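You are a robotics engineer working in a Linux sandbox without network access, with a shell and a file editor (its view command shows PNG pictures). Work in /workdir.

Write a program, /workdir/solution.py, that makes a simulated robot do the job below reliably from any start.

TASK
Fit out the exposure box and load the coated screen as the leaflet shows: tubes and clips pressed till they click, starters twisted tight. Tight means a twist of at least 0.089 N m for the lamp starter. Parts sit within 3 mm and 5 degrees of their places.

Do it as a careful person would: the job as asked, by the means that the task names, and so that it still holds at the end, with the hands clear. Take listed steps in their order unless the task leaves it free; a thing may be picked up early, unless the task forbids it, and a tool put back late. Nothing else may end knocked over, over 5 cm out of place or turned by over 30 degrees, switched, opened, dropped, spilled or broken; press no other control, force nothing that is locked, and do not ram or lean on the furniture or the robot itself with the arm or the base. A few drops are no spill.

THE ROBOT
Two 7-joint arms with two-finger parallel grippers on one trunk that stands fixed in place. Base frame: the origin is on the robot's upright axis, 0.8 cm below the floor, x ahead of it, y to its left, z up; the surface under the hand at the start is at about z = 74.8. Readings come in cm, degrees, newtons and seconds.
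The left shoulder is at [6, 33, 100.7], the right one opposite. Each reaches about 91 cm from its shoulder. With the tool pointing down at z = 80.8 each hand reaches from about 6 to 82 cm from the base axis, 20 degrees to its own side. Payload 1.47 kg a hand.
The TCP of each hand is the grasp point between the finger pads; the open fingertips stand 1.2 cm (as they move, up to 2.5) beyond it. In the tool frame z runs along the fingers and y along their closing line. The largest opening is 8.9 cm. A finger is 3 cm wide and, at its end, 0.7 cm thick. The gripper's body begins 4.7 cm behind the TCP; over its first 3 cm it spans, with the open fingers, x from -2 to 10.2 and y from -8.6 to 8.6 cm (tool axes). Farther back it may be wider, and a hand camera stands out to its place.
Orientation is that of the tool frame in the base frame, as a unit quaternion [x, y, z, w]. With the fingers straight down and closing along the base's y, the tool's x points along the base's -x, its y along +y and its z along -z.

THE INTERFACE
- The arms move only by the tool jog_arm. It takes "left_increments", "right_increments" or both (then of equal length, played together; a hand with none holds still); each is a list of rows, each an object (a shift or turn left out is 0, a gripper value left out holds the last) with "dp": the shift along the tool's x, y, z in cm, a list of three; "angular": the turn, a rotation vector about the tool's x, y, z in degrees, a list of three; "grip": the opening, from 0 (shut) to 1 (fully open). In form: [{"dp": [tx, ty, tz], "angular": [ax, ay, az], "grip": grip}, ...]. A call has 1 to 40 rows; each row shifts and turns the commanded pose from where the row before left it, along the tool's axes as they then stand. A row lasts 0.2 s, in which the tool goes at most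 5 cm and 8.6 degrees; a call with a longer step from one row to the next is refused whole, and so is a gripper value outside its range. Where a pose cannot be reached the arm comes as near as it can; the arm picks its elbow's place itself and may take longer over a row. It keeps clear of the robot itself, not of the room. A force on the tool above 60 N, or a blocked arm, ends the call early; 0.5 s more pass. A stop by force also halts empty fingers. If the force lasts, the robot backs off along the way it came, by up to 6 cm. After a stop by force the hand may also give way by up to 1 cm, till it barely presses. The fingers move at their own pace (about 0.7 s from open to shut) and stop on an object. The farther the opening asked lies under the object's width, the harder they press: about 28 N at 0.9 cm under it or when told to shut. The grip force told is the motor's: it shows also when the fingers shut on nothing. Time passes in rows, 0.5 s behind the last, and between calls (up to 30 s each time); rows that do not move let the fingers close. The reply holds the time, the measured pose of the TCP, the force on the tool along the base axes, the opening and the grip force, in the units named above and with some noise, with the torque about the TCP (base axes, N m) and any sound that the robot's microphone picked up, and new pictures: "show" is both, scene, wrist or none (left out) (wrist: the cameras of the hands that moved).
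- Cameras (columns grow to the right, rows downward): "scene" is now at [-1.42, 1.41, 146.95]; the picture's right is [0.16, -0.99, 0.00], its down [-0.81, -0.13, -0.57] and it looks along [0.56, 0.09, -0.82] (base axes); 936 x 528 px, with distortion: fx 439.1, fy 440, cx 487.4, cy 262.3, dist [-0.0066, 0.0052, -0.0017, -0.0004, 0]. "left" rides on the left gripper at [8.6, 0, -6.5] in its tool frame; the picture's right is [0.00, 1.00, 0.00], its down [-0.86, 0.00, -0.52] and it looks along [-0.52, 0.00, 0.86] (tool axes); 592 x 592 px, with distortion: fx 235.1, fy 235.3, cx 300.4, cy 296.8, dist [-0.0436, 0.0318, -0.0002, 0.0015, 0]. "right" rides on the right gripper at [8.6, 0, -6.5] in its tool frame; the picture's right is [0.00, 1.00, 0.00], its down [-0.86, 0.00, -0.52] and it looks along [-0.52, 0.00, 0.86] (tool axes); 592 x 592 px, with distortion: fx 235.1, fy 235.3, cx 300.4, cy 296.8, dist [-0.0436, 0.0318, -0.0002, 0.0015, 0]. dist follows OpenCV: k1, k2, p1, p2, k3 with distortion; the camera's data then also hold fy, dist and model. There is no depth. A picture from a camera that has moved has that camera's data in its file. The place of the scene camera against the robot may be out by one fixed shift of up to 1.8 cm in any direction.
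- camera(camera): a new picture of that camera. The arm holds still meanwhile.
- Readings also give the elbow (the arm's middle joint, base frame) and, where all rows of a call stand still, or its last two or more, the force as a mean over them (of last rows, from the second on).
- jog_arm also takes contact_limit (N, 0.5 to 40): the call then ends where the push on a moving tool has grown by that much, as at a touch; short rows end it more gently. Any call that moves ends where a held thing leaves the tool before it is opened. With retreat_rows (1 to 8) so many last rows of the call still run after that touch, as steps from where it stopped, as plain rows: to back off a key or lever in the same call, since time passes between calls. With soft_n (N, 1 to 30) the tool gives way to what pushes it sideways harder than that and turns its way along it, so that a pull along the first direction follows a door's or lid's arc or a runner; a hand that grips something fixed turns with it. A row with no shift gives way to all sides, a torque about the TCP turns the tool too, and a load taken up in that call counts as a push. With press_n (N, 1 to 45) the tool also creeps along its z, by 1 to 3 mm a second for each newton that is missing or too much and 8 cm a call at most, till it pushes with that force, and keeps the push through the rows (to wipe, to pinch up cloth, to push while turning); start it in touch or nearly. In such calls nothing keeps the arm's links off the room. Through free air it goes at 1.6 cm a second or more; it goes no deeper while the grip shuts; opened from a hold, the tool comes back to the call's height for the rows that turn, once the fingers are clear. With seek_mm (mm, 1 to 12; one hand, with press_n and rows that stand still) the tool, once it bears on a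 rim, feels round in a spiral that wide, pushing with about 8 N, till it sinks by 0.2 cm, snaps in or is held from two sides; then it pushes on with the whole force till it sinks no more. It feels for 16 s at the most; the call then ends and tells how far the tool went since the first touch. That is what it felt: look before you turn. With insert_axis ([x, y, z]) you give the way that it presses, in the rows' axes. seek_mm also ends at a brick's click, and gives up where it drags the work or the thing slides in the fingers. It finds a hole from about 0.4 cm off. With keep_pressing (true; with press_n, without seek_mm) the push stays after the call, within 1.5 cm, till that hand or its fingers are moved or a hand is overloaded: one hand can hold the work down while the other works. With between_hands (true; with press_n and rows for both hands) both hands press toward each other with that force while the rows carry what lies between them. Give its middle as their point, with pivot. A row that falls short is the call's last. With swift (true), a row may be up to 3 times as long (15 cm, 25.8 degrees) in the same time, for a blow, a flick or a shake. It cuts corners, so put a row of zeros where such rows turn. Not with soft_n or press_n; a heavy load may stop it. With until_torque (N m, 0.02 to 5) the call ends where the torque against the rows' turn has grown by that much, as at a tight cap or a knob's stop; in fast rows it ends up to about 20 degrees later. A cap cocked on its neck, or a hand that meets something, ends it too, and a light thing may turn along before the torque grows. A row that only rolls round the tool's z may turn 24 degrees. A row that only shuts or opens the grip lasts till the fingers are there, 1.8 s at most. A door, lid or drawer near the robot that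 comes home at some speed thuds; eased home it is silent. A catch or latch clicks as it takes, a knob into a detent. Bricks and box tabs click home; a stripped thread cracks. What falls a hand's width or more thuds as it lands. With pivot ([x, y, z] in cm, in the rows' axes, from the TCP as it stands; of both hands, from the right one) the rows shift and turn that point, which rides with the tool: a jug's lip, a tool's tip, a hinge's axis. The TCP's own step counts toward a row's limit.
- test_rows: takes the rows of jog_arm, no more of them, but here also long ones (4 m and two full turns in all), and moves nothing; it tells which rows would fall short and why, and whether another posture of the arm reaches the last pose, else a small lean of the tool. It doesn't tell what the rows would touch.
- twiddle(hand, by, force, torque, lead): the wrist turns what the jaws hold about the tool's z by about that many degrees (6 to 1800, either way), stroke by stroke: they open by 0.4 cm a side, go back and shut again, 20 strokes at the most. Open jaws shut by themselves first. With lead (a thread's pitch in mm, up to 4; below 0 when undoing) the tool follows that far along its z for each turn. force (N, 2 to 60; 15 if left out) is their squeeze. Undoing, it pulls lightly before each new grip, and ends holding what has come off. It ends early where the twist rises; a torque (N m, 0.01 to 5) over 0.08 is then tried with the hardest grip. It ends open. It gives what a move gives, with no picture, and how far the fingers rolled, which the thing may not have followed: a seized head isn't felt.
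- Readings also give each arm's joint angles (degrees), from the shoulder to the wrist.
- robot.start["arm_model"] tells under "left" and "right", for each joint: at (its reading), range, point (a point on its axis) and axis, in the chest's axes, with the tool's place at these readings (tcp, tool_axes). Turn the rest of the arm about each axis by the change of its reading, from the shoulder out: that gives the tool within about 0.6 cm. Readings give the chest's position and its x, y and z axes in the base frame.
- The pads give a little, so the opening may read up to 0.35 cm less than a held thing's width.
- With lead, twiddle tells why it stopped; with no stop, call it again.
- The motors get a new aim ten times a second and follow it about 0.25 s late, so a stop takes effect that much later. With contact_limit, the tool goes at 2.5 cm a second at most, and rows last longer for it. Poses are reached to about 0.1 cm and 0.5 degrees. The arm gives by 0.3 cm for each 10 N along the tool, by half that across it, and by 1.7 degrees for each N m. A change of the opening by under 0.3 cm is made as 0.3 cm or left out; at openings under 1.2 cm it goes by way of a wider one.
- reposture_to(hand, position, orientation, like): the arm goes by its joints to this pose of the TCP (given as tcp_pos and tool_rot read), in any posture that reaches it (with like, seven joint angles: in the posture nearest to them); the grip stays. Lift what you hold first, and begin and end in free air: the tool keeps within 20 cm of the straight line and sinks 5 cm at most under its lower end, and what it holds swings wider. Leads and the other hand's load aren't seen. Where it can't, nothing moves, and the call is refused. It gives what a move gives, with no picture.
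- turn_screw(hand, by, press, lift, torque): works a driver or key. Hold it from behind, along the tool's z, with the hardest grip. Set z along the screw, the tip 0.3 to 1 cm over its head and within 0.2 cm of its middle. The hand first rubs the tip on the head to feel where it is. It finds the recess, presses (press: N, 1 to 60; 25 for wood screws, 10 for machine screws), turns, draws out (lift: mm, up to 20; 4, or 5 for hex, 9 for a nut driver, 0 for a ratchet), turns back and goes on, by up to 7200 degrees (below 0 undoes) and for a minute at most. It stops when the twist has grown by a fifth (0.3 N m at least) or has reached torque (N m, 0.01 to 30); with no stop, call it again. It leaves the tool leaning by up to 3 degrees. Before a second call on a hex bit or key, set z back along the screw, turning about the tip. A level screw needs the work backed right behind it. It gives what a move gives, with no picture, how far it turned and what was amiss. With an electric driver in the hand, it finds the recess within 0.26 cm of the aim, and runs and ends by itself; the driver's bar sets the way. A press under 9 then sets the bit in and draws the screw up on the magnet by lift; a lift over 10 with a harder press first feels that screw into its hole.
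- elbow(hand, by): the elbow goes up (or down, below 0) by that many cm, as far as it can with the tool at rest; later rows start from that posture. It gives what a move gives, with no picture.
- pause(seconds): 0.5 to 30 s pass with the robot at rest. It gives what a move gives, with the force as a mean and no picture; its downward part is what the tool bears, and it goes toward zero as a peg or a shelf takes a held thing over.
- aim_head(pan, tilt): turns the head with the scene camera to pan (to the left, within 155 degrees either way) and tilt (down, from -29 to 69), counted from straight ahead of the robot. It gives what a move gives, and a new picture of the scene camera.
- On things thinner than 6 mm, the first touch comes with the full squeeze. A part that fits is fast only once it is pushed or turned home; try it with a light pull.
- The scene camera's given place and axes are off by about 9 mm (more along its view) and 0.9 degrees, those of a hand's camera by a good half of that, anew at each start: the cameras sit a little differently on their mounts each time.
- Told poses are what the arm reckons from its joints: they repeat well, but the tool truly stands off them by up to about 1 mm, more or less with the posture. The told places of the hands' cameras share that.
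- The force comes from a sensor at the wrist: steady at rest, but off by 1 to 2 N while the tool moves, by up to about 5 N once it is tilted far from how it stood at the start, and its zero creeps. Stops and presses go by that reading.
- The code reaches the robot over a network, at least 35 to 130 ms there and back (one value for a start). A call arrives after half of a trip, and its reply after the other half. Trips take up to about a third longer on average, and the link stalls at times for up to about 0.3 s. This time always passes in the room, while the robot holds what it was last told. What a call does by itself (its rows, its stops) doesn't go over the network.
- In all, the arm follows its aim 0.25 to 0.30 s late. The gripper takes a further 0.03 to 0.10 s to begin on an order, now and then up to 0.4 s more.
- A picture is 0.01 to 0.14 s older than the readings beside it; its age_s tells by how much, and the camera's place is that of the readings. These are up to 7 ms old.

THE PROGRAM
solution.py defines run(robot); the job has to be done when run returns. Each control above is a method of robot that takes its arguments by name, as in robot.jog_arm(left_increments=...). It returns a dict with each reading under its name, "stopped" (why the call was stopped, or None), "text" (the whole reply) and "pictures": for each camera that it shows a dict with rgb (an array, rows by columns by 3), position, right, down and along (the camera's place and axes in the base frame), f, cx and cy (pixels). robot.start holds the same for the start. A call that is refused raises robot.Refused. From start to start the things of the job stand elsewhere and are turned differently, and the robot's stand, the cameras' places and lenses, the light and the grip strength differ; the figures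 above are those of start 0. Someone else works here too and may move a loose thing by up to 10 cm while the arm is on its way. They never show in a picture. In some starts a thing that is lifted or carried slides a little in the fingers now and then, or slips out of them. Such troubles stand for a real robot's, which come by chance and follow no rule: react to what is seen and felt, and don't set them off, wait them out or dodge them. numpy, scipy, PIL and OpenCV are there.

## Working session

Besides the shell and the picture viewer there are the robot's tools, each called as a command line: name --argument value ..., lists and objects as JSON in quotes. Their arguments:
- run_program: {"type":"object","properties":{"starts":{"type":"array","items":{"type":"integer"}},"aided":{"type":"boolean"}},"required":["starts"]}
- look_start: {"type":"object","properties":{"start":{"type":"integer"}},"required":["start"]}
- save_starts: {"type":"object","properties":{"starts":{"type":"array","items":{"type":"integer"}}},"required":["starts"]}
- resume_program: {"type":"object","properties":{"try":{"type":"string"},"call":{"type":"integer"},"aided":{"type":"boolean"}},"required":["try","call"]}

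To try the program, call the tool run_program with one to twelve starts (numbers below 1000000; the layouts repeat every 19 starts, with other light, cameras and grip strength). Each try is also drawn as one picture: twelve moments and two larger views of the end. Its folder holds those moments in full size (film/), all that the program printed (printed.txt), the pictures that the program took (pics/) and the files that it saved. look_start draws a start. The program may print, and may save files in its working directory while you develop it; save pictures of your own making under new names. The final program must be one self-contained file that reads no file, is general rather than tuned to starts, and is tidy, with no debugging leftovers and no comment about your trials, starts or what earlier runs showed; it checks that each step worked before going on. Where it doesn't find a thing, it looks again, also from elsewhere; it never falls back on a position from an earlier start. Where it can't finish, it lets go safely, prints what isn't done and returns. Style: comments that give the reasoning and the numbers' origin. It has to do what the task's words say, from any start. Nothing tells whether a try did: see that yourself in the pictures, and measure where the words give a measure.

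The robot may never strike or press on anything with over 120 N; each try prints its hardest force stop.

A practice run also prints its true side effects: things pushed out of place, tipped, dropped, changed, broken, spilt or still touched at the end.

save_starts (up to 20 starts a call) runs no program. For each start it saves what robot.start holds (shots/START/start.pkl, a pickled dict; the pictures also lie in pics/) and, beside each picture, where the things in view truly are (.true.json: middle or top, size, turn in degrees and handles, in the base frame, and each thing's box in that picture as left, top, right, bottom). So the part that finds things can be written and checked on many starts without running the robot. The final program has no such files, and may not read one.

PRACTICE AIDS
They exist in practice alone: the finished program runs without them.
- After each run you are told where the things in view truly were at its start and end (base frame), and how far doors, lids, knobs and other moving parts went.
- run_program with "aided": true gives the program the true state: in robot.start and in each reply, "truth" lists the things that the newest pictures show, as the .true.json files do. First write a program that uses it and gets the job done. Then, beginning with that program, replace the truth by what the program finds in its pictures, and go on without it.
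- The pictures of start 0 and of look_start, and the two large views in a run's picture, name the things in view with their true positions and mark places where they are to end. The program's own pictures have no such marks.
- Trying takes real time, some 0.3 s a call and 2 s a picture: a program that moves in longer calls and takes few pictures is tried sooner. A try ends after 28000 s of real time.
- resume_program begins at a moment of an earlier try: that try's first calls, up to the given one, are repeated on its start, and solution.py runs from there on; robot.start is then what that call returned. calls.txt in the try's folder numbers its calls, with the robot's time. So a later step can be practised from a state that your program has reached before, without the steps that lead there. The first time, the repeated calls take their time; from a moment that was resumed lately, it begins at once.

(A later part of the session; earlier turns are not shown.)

```bash
cd /workdir && wc -l dev/p*.py dev/dbg.py && ls data runs | head -60
```

```text
  254 dev/p1_geom.py
  170 dev/p2_models.py
  292 dev/p3_vision.py
  202 dev/p4_arm.py
  313 dev/p5_bench.py
  423 dev/p6_job.py
   13 dev/pic.py
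  112 dev/dbg.py
 1779 total
data:
024_start0
024_start20
024_start22
024_start25
025_start20
025_start23
025_start25
025_start27
025_start28
025_start29
025_start31
025_start33
20
23
29
30
31
32
33
34
35
36

runs:
002_start0
003_start0
004_start0
005_start0
005_start2
005_start7
006_start0
006_start2
006_start7
007_start0
008_start0
009_start0
010_start0
011_start0
012_start0
013_start0
014_start0
015_start0
016_start0
017_start0
018_start19
018_start20
018_start21
018_start22
018_start23
018_start24
018_start25
018_start26
018_start27
018_start28
019_start20
019_start23
019_start29
019_start30
019_start31
```

```bash
cd /workdir && cat dev/p1_geom.py dev/p2_models.py
```

```text
import collections
import contextlib
import copy
import functools
import itertools
import re

import cv2
import numpy as np
from scipy.spatial.transform import Rotation

UP = np.array([0.0, 0.0, 1.0])


# ---------------------------------------------------------------- geometry

def vec(*values):
    return np.array(values, float)


def norm(v):
    return float(np.linalg.norm(v))


def unit(v):
    v = np.asarray(v, float)
    return v / np.maximum(np.linalg.norm(v, axis=-1, keepdims=True), 1e-12)


def wrap(degrees, period=360.0):
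    return (degrees + period / 2) % period - period / 2


def heading(v):
    return float(np.degrees(np.arctan2(v[1], v[0])))


def turn(rotvec):
    """Rotation matrix of a rotation vector in degrees."""
    return cv2.Rodrigues(np.radians(np.asarray(rotvec, float)))[0]


def turn_of(R):
    return Rotation.from_matrix(R).as_rotvec(degrees=True)


def angle_between(a, b):
    return float(np.degrees(np.arccos(np.clip(np.dot(unit(a), unit(b)), -1, 1))))


def swing(a, b):
    """The least turn that takes direction a to direction b."""
    return unit(np.cross(a, b)) * angle_between(a, b)


class Pose:
    """A rigid frame; pose @ pose chains frames, pose(points) maps points out of it."""

    def __init__(self, p=(0, 0, 0), R=None):
        self.p = np.array(p, float)
        self.R = np.eye(3) if R is None else np.array(R, float)

    def __matmul__(self, other):
        return Pose(self(other.p), self.R @ other.R)

    def __call__(self, points):
        return np.asarray(points, float) @ self.R.T + self.p

    def inv(self):
        return Pose(-self.R.T @ self.p, self.R.T)

    def local(self, points):
        return (np.asarray(points, float) - self.p) @ self.R

    def moved(self, shift):
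        return Pose(self.p + shift, self.R)

    def nudged(self, step, pivot=None):
        """Shifted by step[:3] and turned by step[3:] about the pivot or its own origin, in outer axes."""
        pivot, R = self.p if pivot is None else pivot, turn(step[3:])
        return Pose(pivot + R @ (self.p - pivot) + step[:3], R @ self.R)

    def step_to(self, other):
        return np.r_[other.p - self.p, turn_of(other.R @ self.R.T)]

    @property
    def yaw(self):
        return heading(self.R[:, 0])

    @property
    def axis(self):
        return self.R[:, 2]


def flat(p=(0, 0, 0), yaw=0.0):
    return Pose(p, turn([0, 0, yaw]))


def lying(p=(0, 0, 0)):
    """The frame of a round thing on its side: its z along x, its x down."""
    return Pose(p, turn([0, 90, 0]))


def aimed(p, yaw, lean=(0, 0)):
    """Tool pose, fingers down, with its camera facing `yaw`, leant about its level x and y axes.

    A positive lean about y brings the camera's side of the hand up."""
    return Pose(p, turn([0, 0, yaw]) @ turn([lean[0], lean[1], 0]) @ np.diag([-1.0, 1.0, -1.0]))


def yaw_and_lean(pose):
    """The inverse of aimed()."""
    lean = swing(-UP, pose.axis)
    yaw = heading(turn(-lean) @ -pose.R[:, 0])
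    return yaw, (turn([0, 0, -yaw]) @ lean)[:2]


class Block:
    """A cuboid along the axes of its thing."""

    def __init__(self, paint, x, y, z):
        span = np.sort(np.array([x, y, z], float), axis=1)
        self.paint, self.middle, self.half = paint, span.mean(1), (span[:, 1] - span[:, 0]) / 2

    def hit(self, origin, rays):
        inverse = 1 / np.where(np.abs(rays) < 1e-9, 1e-9, rays)
        mid, reach = (self.middle - origin) * inverse, self.half * np.abs(inverse)
        near, far = (mid - reach).max(1), (mid + reach).min(1)
        return np.where((near < far) & (near > 0), near, np.inf)

    def distance(self, points):
        q = np.abs(points - self.middle) - self.half
        return np.linalg.norm(np.maximum(q, 0), axis=-1) + np.minimum(q.max(-1), 0)

    def cloud(self):
        """Points all through it, the closer together the smaller it is."""
        steps = [np.linspace(-h, h, 2 * int(np.sqrt(h) + 0.6) + 1) for h in self.half]
        return np.array(list(itertools.product(*steps))) + self.middle

    def edges(self, eye, spacing):
        """Points and directions along the edges that have a face toward the eye."""
        points, tangents, side = [np.zeros((0, 3))], [np.zeros((0, 3))], eye - self.middle
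        for a, b, c in ((0, 1, 2), (1, 2, 0), (2, 0, 1)):
            length = self.half[a] - 0.15  # corners are rounded, so stay off them
            if length < 0.1:
                continue
            n = min(int(2 * length / spacing) + 1, 40)
            for sb, sc in itertools.product((-1, 1), repeat=2):
                if sb * side[b] > self.half[b] or sc * side[c] > self.half[c]:
                    p = np.empty((n, 3))
                    p[:, a] = (2 * np.arange(n) + 1 - n) / n * length
                    p[:, b], p[:, c] = sb * self.half[b], sc * self.half[c]
                    points.append(p + self.middle)
                    tangents.append(np.tile(np.eye(3)[a], (n, 1)))
        return np.vstack(points), np.vstack(tangents)


class Drum:
    """A cylinder along the z of its thing; with a bore, a ring."""

    def __init__(self, paint, radius, z, at=(0, 0), bore=0.0):
        self.paint, self.radius, self.bore = paint, radius, bore
        self.middle, self.half = vec(*at, (z[0] + z[1]) / 2), vec(radius, radius, abs(z[1] - z[0]) / 2)

    def hit(self, origin, rays):
        o = origin - self.middle
        a = np.maximum((rays[:, :2] ** 2).sum(1), 1e-12)
        mid = -(rays[:, :2] @ o[:2]) / a
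        miss = o[:2] @ o[:2] - a * mid ** 2
        inverse = 1 / np.where(np.abs(rays[:, 2]) < 1e-9, 1e-9, rays[:, 2])
        chord = np.sqrt(np.maximum(self.radius ** 2 - miss, 0) / a)
        near = np.maximum(mid - chord, -o[2] * inverse - self.half[2] * np.abs(inverse))
        far = np.minimum(mid + chord, -o[2] * inverse + self.half[2] * np.abs(inverse))
        if self.bore:
            chord = np.sqrt(np.maximum(self.bore ** 2 - miss, 0) / a)
            near = np.where(np.abs(near - mid) < chord, mid + chord, near)
        return np.where((near < far) & (near > 0), near, np.inf)

    def distance(self, points):
        p = points - self.middle
        radial = np.hypot(p[..., 0], p[..., 1])
        side = np.maximum(radial - self.radius, self.bore - radial) if self.bore else radial - self.radius
        cap = np.abs(p[..., 2]) - self.half[2]
        return np.hypot(np.maximum(side, 0), np.maximum(cap, 0)) + np.minimum(np.maximum(side, cap), 0)

    def cloud(self):
        ring = [vec(0, 0, 0)] + [flat(yaw=yaw)([self.radius, 0, 0]) for yaw in range(0, 360, 45)]
        heights = np.linspace(-self.half[2], self.half[2], 2 * int(np.sqrt(self.half[2]) + 0.7) + 1)
        return np.array([p + z * UP for p in ring for z in heights]) + self.middle

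    def edges(self, eye, spacing):
        """Points and directions along the rims and the two lines where the side turns away."""
        n = int(np.clip(2 * np.pi * self.radius / spacing, 16, 48))
        angles = np.arange(n) * 2 * np.pi / n
        radial = np.c_[np.cos(angles), np.sin(angles), np.zeros(n)]
        points, tangents = [], []
        for radius, end in itertools.product({self.radius, self.bore} - {0.0}, (-1, 1)):
            points.append(radial * radius + end * self.half[2] * UP)
            tangents.append(np.cross(UP, radial))
        side = (eye - self.middle)[:2]
        if norm(side) > self.radius:
            n = min(int(2 * self.half[2] / spacing) + 1, 40)
            heights = (2 * np.arange(n) + 1 - n) / n * self.half[2]
            for sign in (-1, 1):
                a = np.arctan2(side[1], side[0]) + sign * np.arccos(self.radius / norm(side))
                points.append(self.radius * vec(np.cos(a), np.sin(a), 0) + heights[:, None] * UP)
                tangents.append(np.tile(UP, (n, 1)))
        return np.vstack(points) + self.middle, np.vstack(tangents)


class Thing:
    """Solids that move together."""

    def __init__(self, solids, pose, kind=None):
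        self.solids, self.pose, self.kind = solids, pose, kind
        self.ends_known = self.upside_down = False  # a starter's ends look alike; only its socket tells
        low = np.min([s.middle - s.half for s in solids], 0)
        high = np.max([s.middle + s.half for s in solids], 0)
        self.hull = Block(None, *zip(low, high))

    def cloud(self):
        return np.vstack([s.cloud() for s in self.solids])

    def at(self, pose):
        twin = copy.copy(self)
        twin.pose = pose
        return twin

    def distance(self, points, beyond=3.0):
        """Signed distance of points; farther than `beyond`, that to the bounding block."""
        local = self.pose.local(points)
        result = self.hull.distance(local)
        near = result < beyond
        if near.any():
            local = local[near]
            result[near] = np.min([s.distance(local) for s in self.solids], 0)
        return result


def cast(things, origin, rays):
    """For each ray: the distance to the first solid, its paint and the index of its thing."""
    depth, paint, owner = np.full(len(rays), np.inf), np.zeros(len(rays), int), np.full(len(rays), -1)
    for k, thing in enumerate(things):
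        o, d = thing.pose.local(origin), rays @ thing.pose.R
        inside = thing.hull.distance(o) <= 0
        some = np.arange(len(rays)) if inside else np.flatnonzero(thing.hull.hit(o, d) < depth)
        if len(some):
            for solid in thing.solids:
                if solid.paint != CLEAR:
                    t = solid.hit(o, d[some])
                    first = t < depth[some]
                    depth[some[first]], paint[some[first]], owner[some[first]] = t[first], solid.paint, k
    return depth, paint, owner


# ---------------------------------------------------------------- the parts
# All sizes are in cm, as measured on the parts with the hands' cameras and fingers.

# Paints, the more telling ones last. HIDES only covers things and CLEAR is seen through.
# SHINY may look lighter or darker than what is behind it.
CLEAR, HIDES, UNKNOWN, PLAIN, WOOD, WHITE, SHINY, STEEL, BLACK, LILAC, BLUE, GREEN, YELLOW = range(-2, 11)
BOARD = 0.6  # the parts are laid out on boards this thick, or beside them on the bench
SIDES = (-1, 1)
END_FOR_END = Pose(R=turn([180, 0, 0]))


def both(half, middle=0.0):
    return middle - half, middle + half


def frame(paint, outer, inner, z):
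    """Four bars round an opening; outer and inner are half sizes."""
    return [bar for k in SIDES for bar in (Block(paint, both(outer[0]), (k * inner[1], k * outer[1]), z),
                                           Block(paint, (k * inner[0], k * outer[0]), both(inner[1]), z))]


def tip_length(width):
    """How far the fingertips stand beyond the TCP: they swing on links of 5.5 cm."""
    return float(np.sqrt(5.5 ** 2 - (width / 2 - 0.9) ** 2) - 3.0)


def gripper(width, pads=HIDES):
    """The gripper's parts in the tool frame."""
    tip = tip_length(width)
    solids = [Block(HIDES, both(2.2), both(5.2), (-16, -5.0))]
    for side in SIDES:
        for paint, half, y, z in ((pads, 1.5, (0.04, 0.78), (-3.8, -0.12)), (HIDES, 1.3, (0.7, 1.3), (-3.9, -0.8)),
                                  (HIDES, 1.55, (0.2, 1.6), (-5.0, -3.7)), (HIDES, 1.6, (0.2, 2.1), (-7.5, -3.9)),
                                  (HIDES, 0.8, (1.0, 4.15), (-9.5, -4.4))):
            solids.append(Block(paint, both(half), side * (width / 2 + vec(*y)), tip + vec(*z)))
    return solids


@functools.lru_cache(None)
def hand_cloud(width):
    """Points all over the hand: the gripper, its camera and stalk, its motor and the wrist."""
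    return Thing(gripper(width) + [
        Block(HIDES, (6.0, 10.6), both(2.3), (-9.0, -4.7)), Block(HIDES, (2.0, 10.6), both(1.0), (-17.0, -9.0)),
        Block(HIDES, (-5.5, 3.8), both(5.2), (-18.0, -8.0)), Drum(HIDES, 5.5, (-32.0, -18.0))], Pose()).cloud


@functools.lru_cache(None)
def jaw_cloud(width):
    """Points all through the gap between the pads, where nothing but the part itself may be pinched."""
    return Block(HIDES, both(1.6), both(2), tip_length(width) + vec(-2.5, -0.3)).cloud() * [1, width / 4 + 0.15, 1]


class Hold:
    """A way to hold a part: the tool's pose in the part's frame, and the width between the pads."""

    def __init__(self, tool, width, cost):
        self.tool, self.width, self.cost = tool, width, cost


def pinch(point, width, yaw=0.0, lean=0.0, cost=0.0, level=Pose()):
    """The hold whose fingers reach down to `point`, which is given in the frame `level`.

    Leaning fingers pinch nearer to their low corner, which covers more of the part."""
    R = aimed(point, yaw, (0, lean)).R
    off = -np.clip(lean / 25, -0.8, 0.8)
    tip = vec(*point) + UP * (1.5 - abs(off)) * np.sin(np.radians(abs(lean)))
    return Hold(level @ Pose(tip - R @ vec(off, 0, tip_length(width)), R), width, cost)


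class Kind:
    """A sort of thing.

    rests: its poses on a level surface. period: the turn about its z after which it looks the
    same (0 if it is round). cell: the grid it is searched on, about half its smallest plain
    feature. seats: where it belongs, in the frame of its base. lead: how far above its seat it
    first comes between its guides. sought: shapes for the search to look for instead of its outline."""

    def __init__(self, name, solids, period, cell, rests=(Pose(),), base=None, seats=(), lead=0.0, holds=(),
                 sought=()):
        self.name, self.solids, self.period, self.cell, self.rests = name, solids, period, cell, rests
        self.base, self.seats, self.lead, self.holds = base, seats, lead, holds
        self.sought = [[solid] for solid in sought] or [solids]

    def at(self, pose):
        return Thing(self.solids, pose, self)

    def twins(self, pose, either_end=False):
        """The poses in which it looks just as in this one."""
        if not self.period and abs(pose.axis[2]) < 0.99:  # a round thing's x is counted from straight down
            pose = pose @ flat(yaw=heading(-UP @ pose.R))
        ends = [pose, pose @ END_FOR_END] if either_end else [pose]
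        return [end @ flat(yaw=yaw) for end in ends for yaw in range(0, 360, self.period or 15)]


# The box's frame: on the bench under its middle, x toward the end with the sockets.
LANES = (-6.2, 0.0, 6.2)
STUDS = [(j * 11.0, k * 13.1) for j in SIDES for k in SIDES]
BOX = Kind("exposure box", [
    Block(PLAIN, both(15.8), both(11.0), (0, 1.6)),
    *frame(BLUE, (17.5, 14.0), (17.0, 12.2), (0, 6.7)), *frame(BLUE, (17.0, 12.2), (15.8, 11.0), (1.6, 6.15)),
    *(Drum(WHITE, 0.33, (6.7, 7.8), stud) for stud in STUDS),
    *(Drum(BLACK, 1.44, (1.6, 2.6), (12.2, y)) for y in LANES),
    *(Block(HIDES, both(0.4, x), both(1.1, y), (1.6, top))
      for y in LANES for x, top in ((8.2, 4.2), (-14.2, 4.2), (5.0, 3.1), (-11.0, 3.1)))], 360, 1.0)

# An A3 sheet that leans back and faces the reader within 45 degrees; a thing to keep clear of.
LEAFLET = Kind("leaflet", [Block(WHITE, (0, 30.5), both(21.0), (-0.3, 0))], 90, 1.0,
               rests=[Pose([0, 0, 0.3], turn([0, -60, 0]))])

TUBE = Kind("lamp tube", [Drum(LILAC, 0.78, both(9.6)), Drum(PLAIN, 0.7, both(10.6))], 0, 0.5,
            rests=[lying([0, 0, 1.3])], base=BOX, seats=[lying([-3.0, y, 3.1]) for y in LANES], lead=1.9,
            holds=[pinch((0, 0, low), 1.6, 0, lean, cost, lying().inv())
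                   for low, cost in ((-0.9, 0), (-0.5, 1)) for lean in (0, 15, 30)])

# A starter's z points from its foot to its top. It goes into its socket held from above.
STARTER = Kind("lamp starter", [Drum(SHINY, 1.07, both(1.68)), Drum(SHINY, 0.95, both(1.8))], 0, 0.35,
               sought=[Drum(WHITE, 1.07, both(1.8))], rests=[flat([0, 0, 1.8]), lying([0, 0, 1.07])],
               base=BOX, seats=[flat([12.2, y, 3.9]) for y in LANES], lead=0.5,
               holds=[pinch((0, 0, 0.2), 2.1, 0, lean) for lean in (0, 12, 24, 33)])
# One that lies is taken across its foot half, which leaves the top half free for the other hand.
CROSSWISE = pinch((-1.5, 0, -0.8), 2.1, level=lying().inv())
# Where that hold has no room, it is first fetched out: by its sides or its ends, with the hand off to one side.
FETCHING = [pinch(flat(yaw=yaw)([k * off, 0, -0.85]), width, yaw, k * lean, off + yaw / 180, lying().inv())
            for width, yaw in ((2.1, 0), (3.6, 90)) for k in SIDES
            for off, lean in ((0.2, 0), (1.1, 0), (0.4, 15), (1.7, 15), (0.4, 30), (1.2, 30))]

PANE = Kind("acrylic pane", [
    Block(PLAIN, both(16.8), both(12.0), (0, 0.5)), Block(BLACK, both(9.77), both(1.9), (0.5, 0.52)),
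    *(Block(BLACK, both(2.45), both(0.6, k * 10.6), (0.5, 3.1)) for k in SIDES),
    *(Block(BLACK, j * vec(*x), k * vec(*y), (0.5, 0.85)) for j in SIDES for k in SIDES
      for x, y in (((15.15, 15.65), (6.0, 8.15)), ((13.5, 15.15), (7.65, 8.15))))], 180, 0.6,
    base=BOX, seats=[flat([0, 0, 6.2])], lead=0.8,
    holds=[pinch((0, 10.6, 0.8), 1.2, yaw, lean) for yaw in (0, 180) for lean in (0, 15, 30)])

SCREEN = Kind("coated screen", [Block(GREEN, both(12.5), both(5.0), (0, 0.1)),
                                *frame(WOOD, (15.0, 7.5), (12.5, 5.0), (0, 2.2))], 180, 0.8,
              base=PANE, seats=[flat([0, 0, 0.5])], lead=0.6,
              holds=[pinch((x, y, 0.5), 2.5, along + back, lean, cost)
                     for x, y, along, cost in ((0, 6.25, 0, 0), (7, 6.25, 0, 1.5), (-7, 6.25, 0, 1.5),
                                               (13.75, 0, 90, 0.5), (13.75, 2.2, 90, 1), (13.75, -2.2, 90, 1))
                     for back in (0, 180) for lean in (0, 15, 30, 42)])

PAD = Kind("pressure pad", [
    Block(BLACK, both(12.25), both(4.75), (0, 2.65)), Block(WOOD, both(12.25), both(4.75), (2.65, 3.0)),
    Block(WOOD, both(2.5), both(0.8), (3.0, 5.6)),
    *(Drum(BLACK, 2.72, (3.0, 3.3), (k * 8.0, 0), bore=2.33) for k in SIDES)], 180, 0.4,
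    base=SCREEN, seats=[flat([0, 0, 0.17])], lead=2.1,
    holds=[pinch((0, 0, 3.5), width, yaw, lean, cost)
           for width, yaw, cost in ((1.6, 0, 0), (5.0, 90, 1)) for lean in (0, 15, 28, 40, 52)])

CLIP = Kind("pane clip", [Drum(YELLOW, 1.6, (0, 0.3)), Drum(YELLOW, 0.88, (0.3, 1.9))], 0, 0.4,
            base=BOX, seats=[flat([*stud, 6.72]) for stud in STUDS], lead=1.1,
            holds=[pinch((0, 0, 0.5), 1.8, 0, lean) for lean in (0, 12, 24, 36, -12, -24)])

WEIGHT = Kind("steel weight", [Drum(STEEL, 2.2, (0, 3.7)), Drum(SHINY, 2.17, (3.7, 3.8)), Drum(STEEL, 0.6, (3.8, 5.0)),
                               Drum(STEEL, 1.2, (5.0, 6.15)), Drum(SHINY, 1.15, (6.15, 6.25))], 0, 0.45,
              # It is about as grey as the bench; what stands out is light tops over a dark side.
              sought=[Drum(STEEL, 2.5, (0, 1.0)), Drum(WHITE, 2.2, (3.7, 3.8)), Drum(WHITE, 1.15, (6.15, 6.25))],
              base=PAD, seats=[flat([k * 8.0, 0, 3.0]) for k in SIDES], lead=0.35,
              holds=[pinch((0, 0, 4.25), 2.4, 0, lean) for lean in (0, 12, 24, 36, -12)])

ORDER = (TUBE, STARTER, PANE, CLIP, SCREEN, PAD, WEIGHT)  # the steps of the leaflet

# The two cradles and the piece of board under a tube that waits, in a level frame at the tube's middle.
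RACK = [Block(CLEAR, both(9.0), both(3.0), (-1.9, -1.3)),
        *(Block(CLEAR, both(0.7, k * 7.3), both(1.4), (-1.3, 0.0)) for k in SIDES)]
# The robot's own trunk and shoulders, which a carried part must not sweep into.
TRUNK = [Drum(CLEAR, 16.0, (0, 150)), Block(CLEAR, (-5, 14), both(42), (84, 112))]
```

```bash
cd /workdir && cat dev/p3_vision.py
```

```text
# ---------------------------------------------------------------- seeing

MOUNT_SIGMA = vec(0.4, 0.4, 0.4, 0.6, 0.6, 0.6)  # how far a hand's camera may sit off, in cm and degrees


class View:
    """One picture, with the camera's place and maps of how much each pixel looks like each paint."""

    def __init__(self, picture, mount=None, hand=None):
        self.rgb = picture["rgb"].astype(np.float32)
        axes = np.array([picture["right"], picture["down"], picture["along"]], float).T
        self.told = Pose(picture["position"], Rotation.from_matrix(axes).as_matrix())
        self.focal = vec(picture["f"], picture.get("fy", picture["f"]))
        self.centre = vec(picture["cx"], picture["cy"])
        self.dist = np.array(picture.get("dist", np.zeros(5)), float)
        self.size = vec(self.rgb.shape[1], self.rgb.shape[0])
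        self.mount = mount or Mount()
        self.hand = hand or []  # the gripper's own parts, which hide what is behind them
        self.soft = cv2.GaussianBlur(self.rgb, (0, 0), 0.7)
        # Logarithms of colour ratios do not change with the light's strength. The bench is
        # grey, so its median takes out the colour cast. The 4 keeps noise in the dark small.
        r, g, b = np.moveaxis(np.log(self.soft + 4), 2, 0)
        light, red, blue = np.log(self.soft.mean(2) + 4), r - g, b - g
        grey = (light > 4.1) & (light < 5.4) & (np.abs(red) < 0.16) & (np.abs(blue + 0.1) < 0.18)
        for _ in range(2):
            if grey.sum() > 500:
                light, red, blue = (m - np.median(m[grey]) for m in (light, red, blue))
                grey &= (np.abs(red) < 0.06) & (np.abs(blue) < 0.08)
        self.light, self.red, self.blue, self.maps = light, red, blue, {}

    def likeness(self, paint):
        """A map that rises by about 1 from the usual surroundings into this paint."""
        if paint not in self.maps:
            self.maps[paint] = self.make_likeness(paint)
        return self.maps[paint]

    def make_likeness(self, paint):
        light, red, blue = self.light, self.red, self.blue
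        if paint == YELLOW:
            return np.clip((-blue - 0.3) / 0.6, 0, 1.5)
        if paint == GREEN:
            return np.clip(-red / 0.7, -0.3, 1)
        if paint == BLUE:
            return np.clip((blue - red) / 0.5, 0, 1)
        if paint == LILAC:
            return np.clip((blue + 0.5 * red) / 0.3, -0.5, 1.2)
        if paint == BLACK:
            return -light / 0.8
        if paint == STEEL:
            return (np.minimum(blue - red, 0.1) - 0.6 * light) / 0.5
        if paint == WHITE:
            return (1.5 * np.minimum(blue - red, 0.0) + light) / 0.5
        return np.clip((red - blue) / 0.4, 0, 2)

    @property
    def pose(self):
        return self.told @ self.mount.error

    def project(self, points, pose=None):
        q = (pose or self.pose).local(points)
        depth = np.maximum(q[..., 2], 0.1)
        x, y = np.clip(q[..., 0] / depth, -2, 2), np.clip(q[..., 1] / depth, -2, 2)
        k1, k2, p1, p2, k3 = self.dist
        r2 = x * x + y * y
        k = 1 + r2 * (k1 + r2 * (k2 + r2 * k3))
        return np.stack([x * k + 2 * p1 * x * y + p2 * (r2 + 2 * x * x),
                         y * k + 2 * p2 * x * y + p1 * (r2 + 2 * y * y)], -1) * self.focal + self.centre

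    def rays(self, pixels):
        spot = ((np.asarray(pixels, float) - self.centre) / self.focal).reshape(-1, 1, 2)
        spot = cv2.undistortPointsIter(spot, np.eye(3), self.dist, None, None, (3, 20, 1e-7)).reshape(-1, 2)
        return unit(np.c_[spot, np.ones(len(spot))]) @ self.pose.R.T

    def depths(self, things):
        """How far every eighth pixel sees before one of the things, or the hand, is in the way."""
        grid = np.mgrid[4:self.size[0]:8, 4:self.size[1]:8].T
        depth = cast([*self.hand, *things], self.pose.p, self.rays(grid))[0].reshape(grid.shape[:2])
        return cv2.erode(np.minimum(depth, 1e3).astype(np.float32), np.ones((2, 2)))

    def shows(self, pixels, border=4):
        return ((pixels > border) & (pixels < self.size - 1 - border)).all(-1)

    def sees(self, point, things):
        """Whether a point is well inside the picture, with none of the things in front of it."""
        way = point - self.pose.p
        hidden = cast([*self.hand, *things], self.pose.p, unit(way)[None])[0][0] < norm(way)
        return self.shows(self.project(point), 15) and not hidden


class Mount:
    """How a camera truly sits against its told place, in the camera's own axes."""

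    def __init__(self):
        self.error = Pose()


def sample(image, pixels):
    """Values of an image at an (n, m, 2) array of pixel places."""
    return cv2.remap(image, pixels.astype(np.float32), None, cv2.INTER_LINEAR, borderMode=cv2.BORDER_REPLICATE)


def borders(thing, eye, grain, scene):
    """Points on the thing's edges where the paint changes, for an eye that resolves `grain` radians.

    Returns the points, their tangents, the way out of the more telling paint, and that paint."""
    spacing = 4 * grain * norm(thing.pose.p - eye)
    local, tangent = (np.vstack(a) for a in zip(*(
        s.edges(thing.pose.local(eye), spacing) for s in thing.solids if s.paint > PLAIN)))
    points, tangent = thing.pose(local), tangent @ thing.pose.R.T
    rays = unit(points - eye)
    across = unit(np.cross(rays, tangent))
    far, paint, _ = cast(scene, eye, np.vstack([rays, rays - 1.3 * grain * across, rays + 1.3 * grain * across]))
    _, one, other = paint.reshape(3, -1)
    keep = (far[:len(rays)] > np.linalg.norm(points - eye, axis=1) - 0.06) & (one != other)
    keep &= (np.minimum(one, other) >= UNKNOWN) & (np.maximum(one, other) > PLAIN)
    return [a[keep] for a in (points, tangent, across * np.sign(one - other)[:, None], np.maximum(one, other))]


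def outline(thing, view, others):
    """The borders in a view: points in the thing's frame, their outward normals in the picture, paints."""
    points, tangent, out, paint = borders(thing, view.pose.p, 1 / view.focal[0], {thing, *others, *view.hand})
    here = view.project(points)
    along = unit(view.project(points + 0.02 * tangent) - here)
    normal = np.c_[-along[:, 1], along[:, 0]]
    normal *= np.sign((normal * (view.project(points + 0.02 * out) - here)).sum(1))[:, None]
    shown = view.shows(here)
    return thing.pose.local(points[shown]), normal[shown], paint[shown]


def find_edges(view, pixels, normal, paint, reach):
    """Along each normal: how far off the edge lies (pixels), and how clear it is (0 to 1).

    The paint's likeness picks the edge. The step in plain colour then fixes it to a fraction
    of a pixel, since ratios lean toward the darker side."""
    steps = np.arange(-reach - 3, reach + 3.01, 0.5)
    line = pixels[:, None] + steps[:, None] * normal[:, None]
    along = np.c_[-normal[:, 1], normal[:, 0]][:, None]
    fall = np.zeros((len(pixels), len(steps) - 12))
    for p in np.unique(paint):
        for look in (WHITE, STEEL) if p == SHINY else (p,):
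            profile = sum(sample(view.likeness(look), (line + k * along)[paint == p]) for k in (-1, 0, 1)) / 3
            fall[paint == p] = np.maximum(fall[paint == p], profile[:, 3:-9] - profile[:, 9:-3])
    best = np.argmax(np.minimum(fall, 0.8 + 0.1 * fall) * np.exp(-0.5 * (steps[6:-6] / reach) ** 2), 1)
    rows = np.arange(len(best))
    clear = np.clip((fall[rows, best] - 0.08) / 0.25, 0, 1)
    colour = sum(sample(view.soft, line + k * along) for k in (-0.8, 0, 0.8))
    near = colour[rows[:, None], best[:, None] + np.arange(13)]
    step = unit(near[:, 10] - near[:, 2])
    slope = ((near[:, 2:] - near[:, :-2]) * step[:, None]).sum(2)
    top = 2 + np.argmax(slope[:, 2:-2], 1)
    a, b, c = (slope[rows, top + k] for k in (-2, 0, 2))
    fine = np.clip((a - c) / np.minimum(2 * (a - 2 * b + c), -1e-6), -0.5, 0.5)
    return steps[best + 1 + top] + fine, clear


def fit(thing, views, others, sigma, reaches=(6, 3, 2, 2), about=None, riders=(), mount=None):
    """Move the thing, and its riders with it, till the outline lies on the pictures' edges.

    sigma tells how far it may be off: shifts (cm) and turns (degrees), in the frame `about` if one is
    given. With `mount`, that camera's error is solved for as well, from the thing and the finger pads.
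    Returns the thing's new pose and the share of its outline that was found there."""
    about = about or Pose(thing.pose.p)
    basis = np.kron(np.eye(2), about.R) * np.asarray(sigma, float)
    others = [t for t in others if t is not thing and t not in riders]
    first_error = mount.error if mount else None
    x = np.zeros(12 if mount else 6)
    pose, share = thing.pose, 0.0

    def poses(x):
        return thing.pose.nudged(basis @ x[:6], about.p), first_error.nudged(MOUNT_SIGMA * x[6:]) if mount else None

    def misses(x):
        moved, error = poses(x)
        return np.concatenate([((v.project(points if fixed else moved(points), v.told @ error if v.mount is mount else None)
                                 - edge) * normal).sum(1) for v, fixed, points, normal, edge, _ in found])

    for reach in reaches:
        group = [t.at(pose @ thing.pose.inv() @ t.pose) for t in (thing, *riders)]
        found, worth = [], []
        for view in views:
            for seen in group + (view.hand if view.mount is mount else []):
                fixed = seen not in group
                local, normal, paint = outline(seen, view, [] if fixed else others + group)
                if len(local):
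                    points = seen.pose(local)
                    pixels = view.project(points)
                    off, clear = find_edges(view, pixels, normal, paint, reach)
                    found.append((view, fixed, points if fixed else pose.local(points), normal,
                                  pixels + off[:, None] * normal, clear))
                    # Points of one outline share their errors, so each counts less the more there are.
                    worth.append(clear * (4 / len(views) if fixed else 2) / np.sqrt(len(clear)))
        if sum(len(f[2]) for f in found) < 8:
            return pose, 0.0
        clear = np.concatenate([f[5] for f in found])
        miss = misses(x)
        slopes = np.array([misses(x + 1e-3 * e) - miss for e in np.eye(len(x))]).T / 1e-3
        step = np.zeros(len(x))
        for scale in (0.7, 0.5, 0.35, 0.25, 0.25):  # false edges lose their weight bit by bit
            weight = np.concatenate(worth) / (1 + ((miss + slopes @ step) / (scale * reach)) ** 2) ** 2
            step = -np.linalg.solve(slopes.T @ (slopes * weight[:, None]) + np.eye(len(x)),
                                    slopes.T @ (weight * miss) + x)
        x += step
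        share = float(np.mean(clear * (np.abs(miss + slopes @ step) < 1.0)))
        pose, error = poses(x)
        if mount:
            mount.error = error
    return pose, share


def fit_in_hand(part, tool, view, others, suspect):
    """The pose of a held part, from the camera of the hand that holds it.

    Mostly it sits as it was taken, which is known better than one picture can tell. But held off
    its middle it sags, by up to 6 degrees in a weak grip, and it can slide or turn between the pads.
    Edges behind it can feign that, so it is looked into only where there is cause to suspect it."""
    pinched = tool @ Pose([0, 0, 1.5])
    sag = np.cross(UP, part.pose.p - pinched.p) / 10  # a unit vector at a lever of 10 cm
    slack = np.r_[0, 0, 0, np.abs(sag @ tool.R)]
    pose, share = fit(part, [view], others, slack + (0.08, 0.04, 0.05, 0.5, 1.0, 0.3), (8, 4, 3, 2), pinched)
    local, normal, _ = outline(part.at(pose), view, others)
    best, lead = pose if share > SURE else part.pose, 0.03
    steps = [np.r_[0, 0, 0, degrees * sag] for degrees in (2, 4, 6, 8) if norm(sag) > 0.3 and share < 0.75]
    if suspect or share < SURE / 2:
        steps += [np.r_[ahead * tool.R[:, 0] - down * UP, 0, 0, 0] for ahead in (-0.6, 0, 0.6) for down in (0, 0.6)]
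        steps += [np.r_[0, 0, 0, degrees * tool.R[:, 1]] for degrees in (-8, -4, 4, 8)]
    for step in steps if len(local) else ():
        other, better = fit(part.at(pose.nudged(step, pinched.p)), [view], others,
                            slack + (0.3, 0.04, 0.2, 0.5, 2.0, 0.3), (8, 4, 3, 2), pinched)
        # Of the points that tell the two poses apart, a third more must speak for the new one.
        apart = np.abs(((view.project(other(local)) - view.project(pose(local))) * normal).sum(1)) > 1.5
        gain = better - share - apart.mean() / 3
        if gain > lead and apart.sum() > 4:
            best, lead = other, gain
    return best


def level_maps(views, depths, paints, grid, z):
    """For each paint, a map of the level plane at height z: its mean likeness over the views.

    Also tells how many views see each place."""
    points = np.dstack([grid, np.full(grid.shape[:2], z)])
    total, count = {paint: 0.0 for paint in paints}, 0.0
    for view, depth in zip(views, depths):
        pixels = view.project(points)
        limit = cv2.remap(depth, (pixels / 8 - 0.5).astype(np.float32), None, cv2.INTER_NEAREST)
        seen = view.shows(pixels) & (np.linalg.norm(points - view.pose.p, axis=2) < limit)
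        count = count + seen
        for paint in paints:
            total[paint] = total[paint] + seen * sample(view.likeness(paint), pixels)
    return {paint: (total[paint] / np.where(count, count, np.nan)).astype(np.float32) for paint in paints}, count


def suggest(kind, rest, views, known, ground, area, number):
    """The poses in an area at which such a thing stands out most, resting so on a ground at that height.

    Pairs of probes straddle its outline as seen from above, each at the height of its own edge.
    They are slid over the level maps at every yaw."""
    cell, depths = kind.cell, [view.depths(known) for view in views]
    grid = np.stack(np.meshgrid(*(np.arange(*span, cell) for span in area), indexing="ij"), -1)
    nx, ny = grid.shape[:2]
    shapes = [Thing(solids, rest) for solids in kind.sought]
    points, _, out, paint = map(np.concatenate, zip(*(borders(s, 400 * UP, cell / 1600, [s]) for s in shapes)))
    some = np.concatenate([np.random.default_rng(0).choice(np.flatnonzero(paint == p), min(n, 40), replace=False)
                           for p, n in zip(*np.unique(paint, return_counts=True))])
    points, out, paint = points[some], out[some], paint[some]
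    level = np.round(points[:, 2] / cell).astype(int)
    radius = np.hypot(points[:, 0], points[:, 1]).max()
    rim = int(radius / cell) + 4
    maps = {}
    for k in set(level):
        means, count = level_maps(views, depths, set(paint[level == k]), grid, ground + k * cell)
        maps.update({(p, k): np.pad(mean, rim, constant_values=np.nan) for p, mean in means.items()})
    period = kind.period or (0 if rest.axis[2] > 0.9 else 180)
    best, best_yaw = np.zeros((2, nx, ny), np.float32)
    for yaw in np.arange(-period / 2, period / 2 + 0.1, np.degrees(cell / radius)):
        score = np.zeros((nx, ny), np.float32)
        inner, outer = (np.round(flat(yaw=yaw)(points + gap * cell * out)[:, :2] / cell).astype(int) + rim
                        for gap in (-0.7, 1.2))
        for p, k, (a, b), (c, d) in zip(paint, level, inner, outer):
            rise = maps[p, k][a:a + nx, b:b + ny] - maps[p, k][c:c + nx, d:d + ny]
            score += np.fmax(rise / (np.abs(rise) + 0.25), -0.2)  # no pair may outvote the rest
        best_yaw[score > best] = yaw
        best = np.maximum(best, score)
    best *= count / (count + 2)  # what few views see is more often chance
    found = []
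    while len(found) < number and best.max() > 0:
        a, b = np.unravel_index(np.argmax(best), best.shape)
        found.append(flat([*grid[a, b], ground], best_yaw[a, b]) @ rest)
        best[max(a - 3, 0):a + 4, max(b - 3, 0):b + 4] = 0
    return found
```

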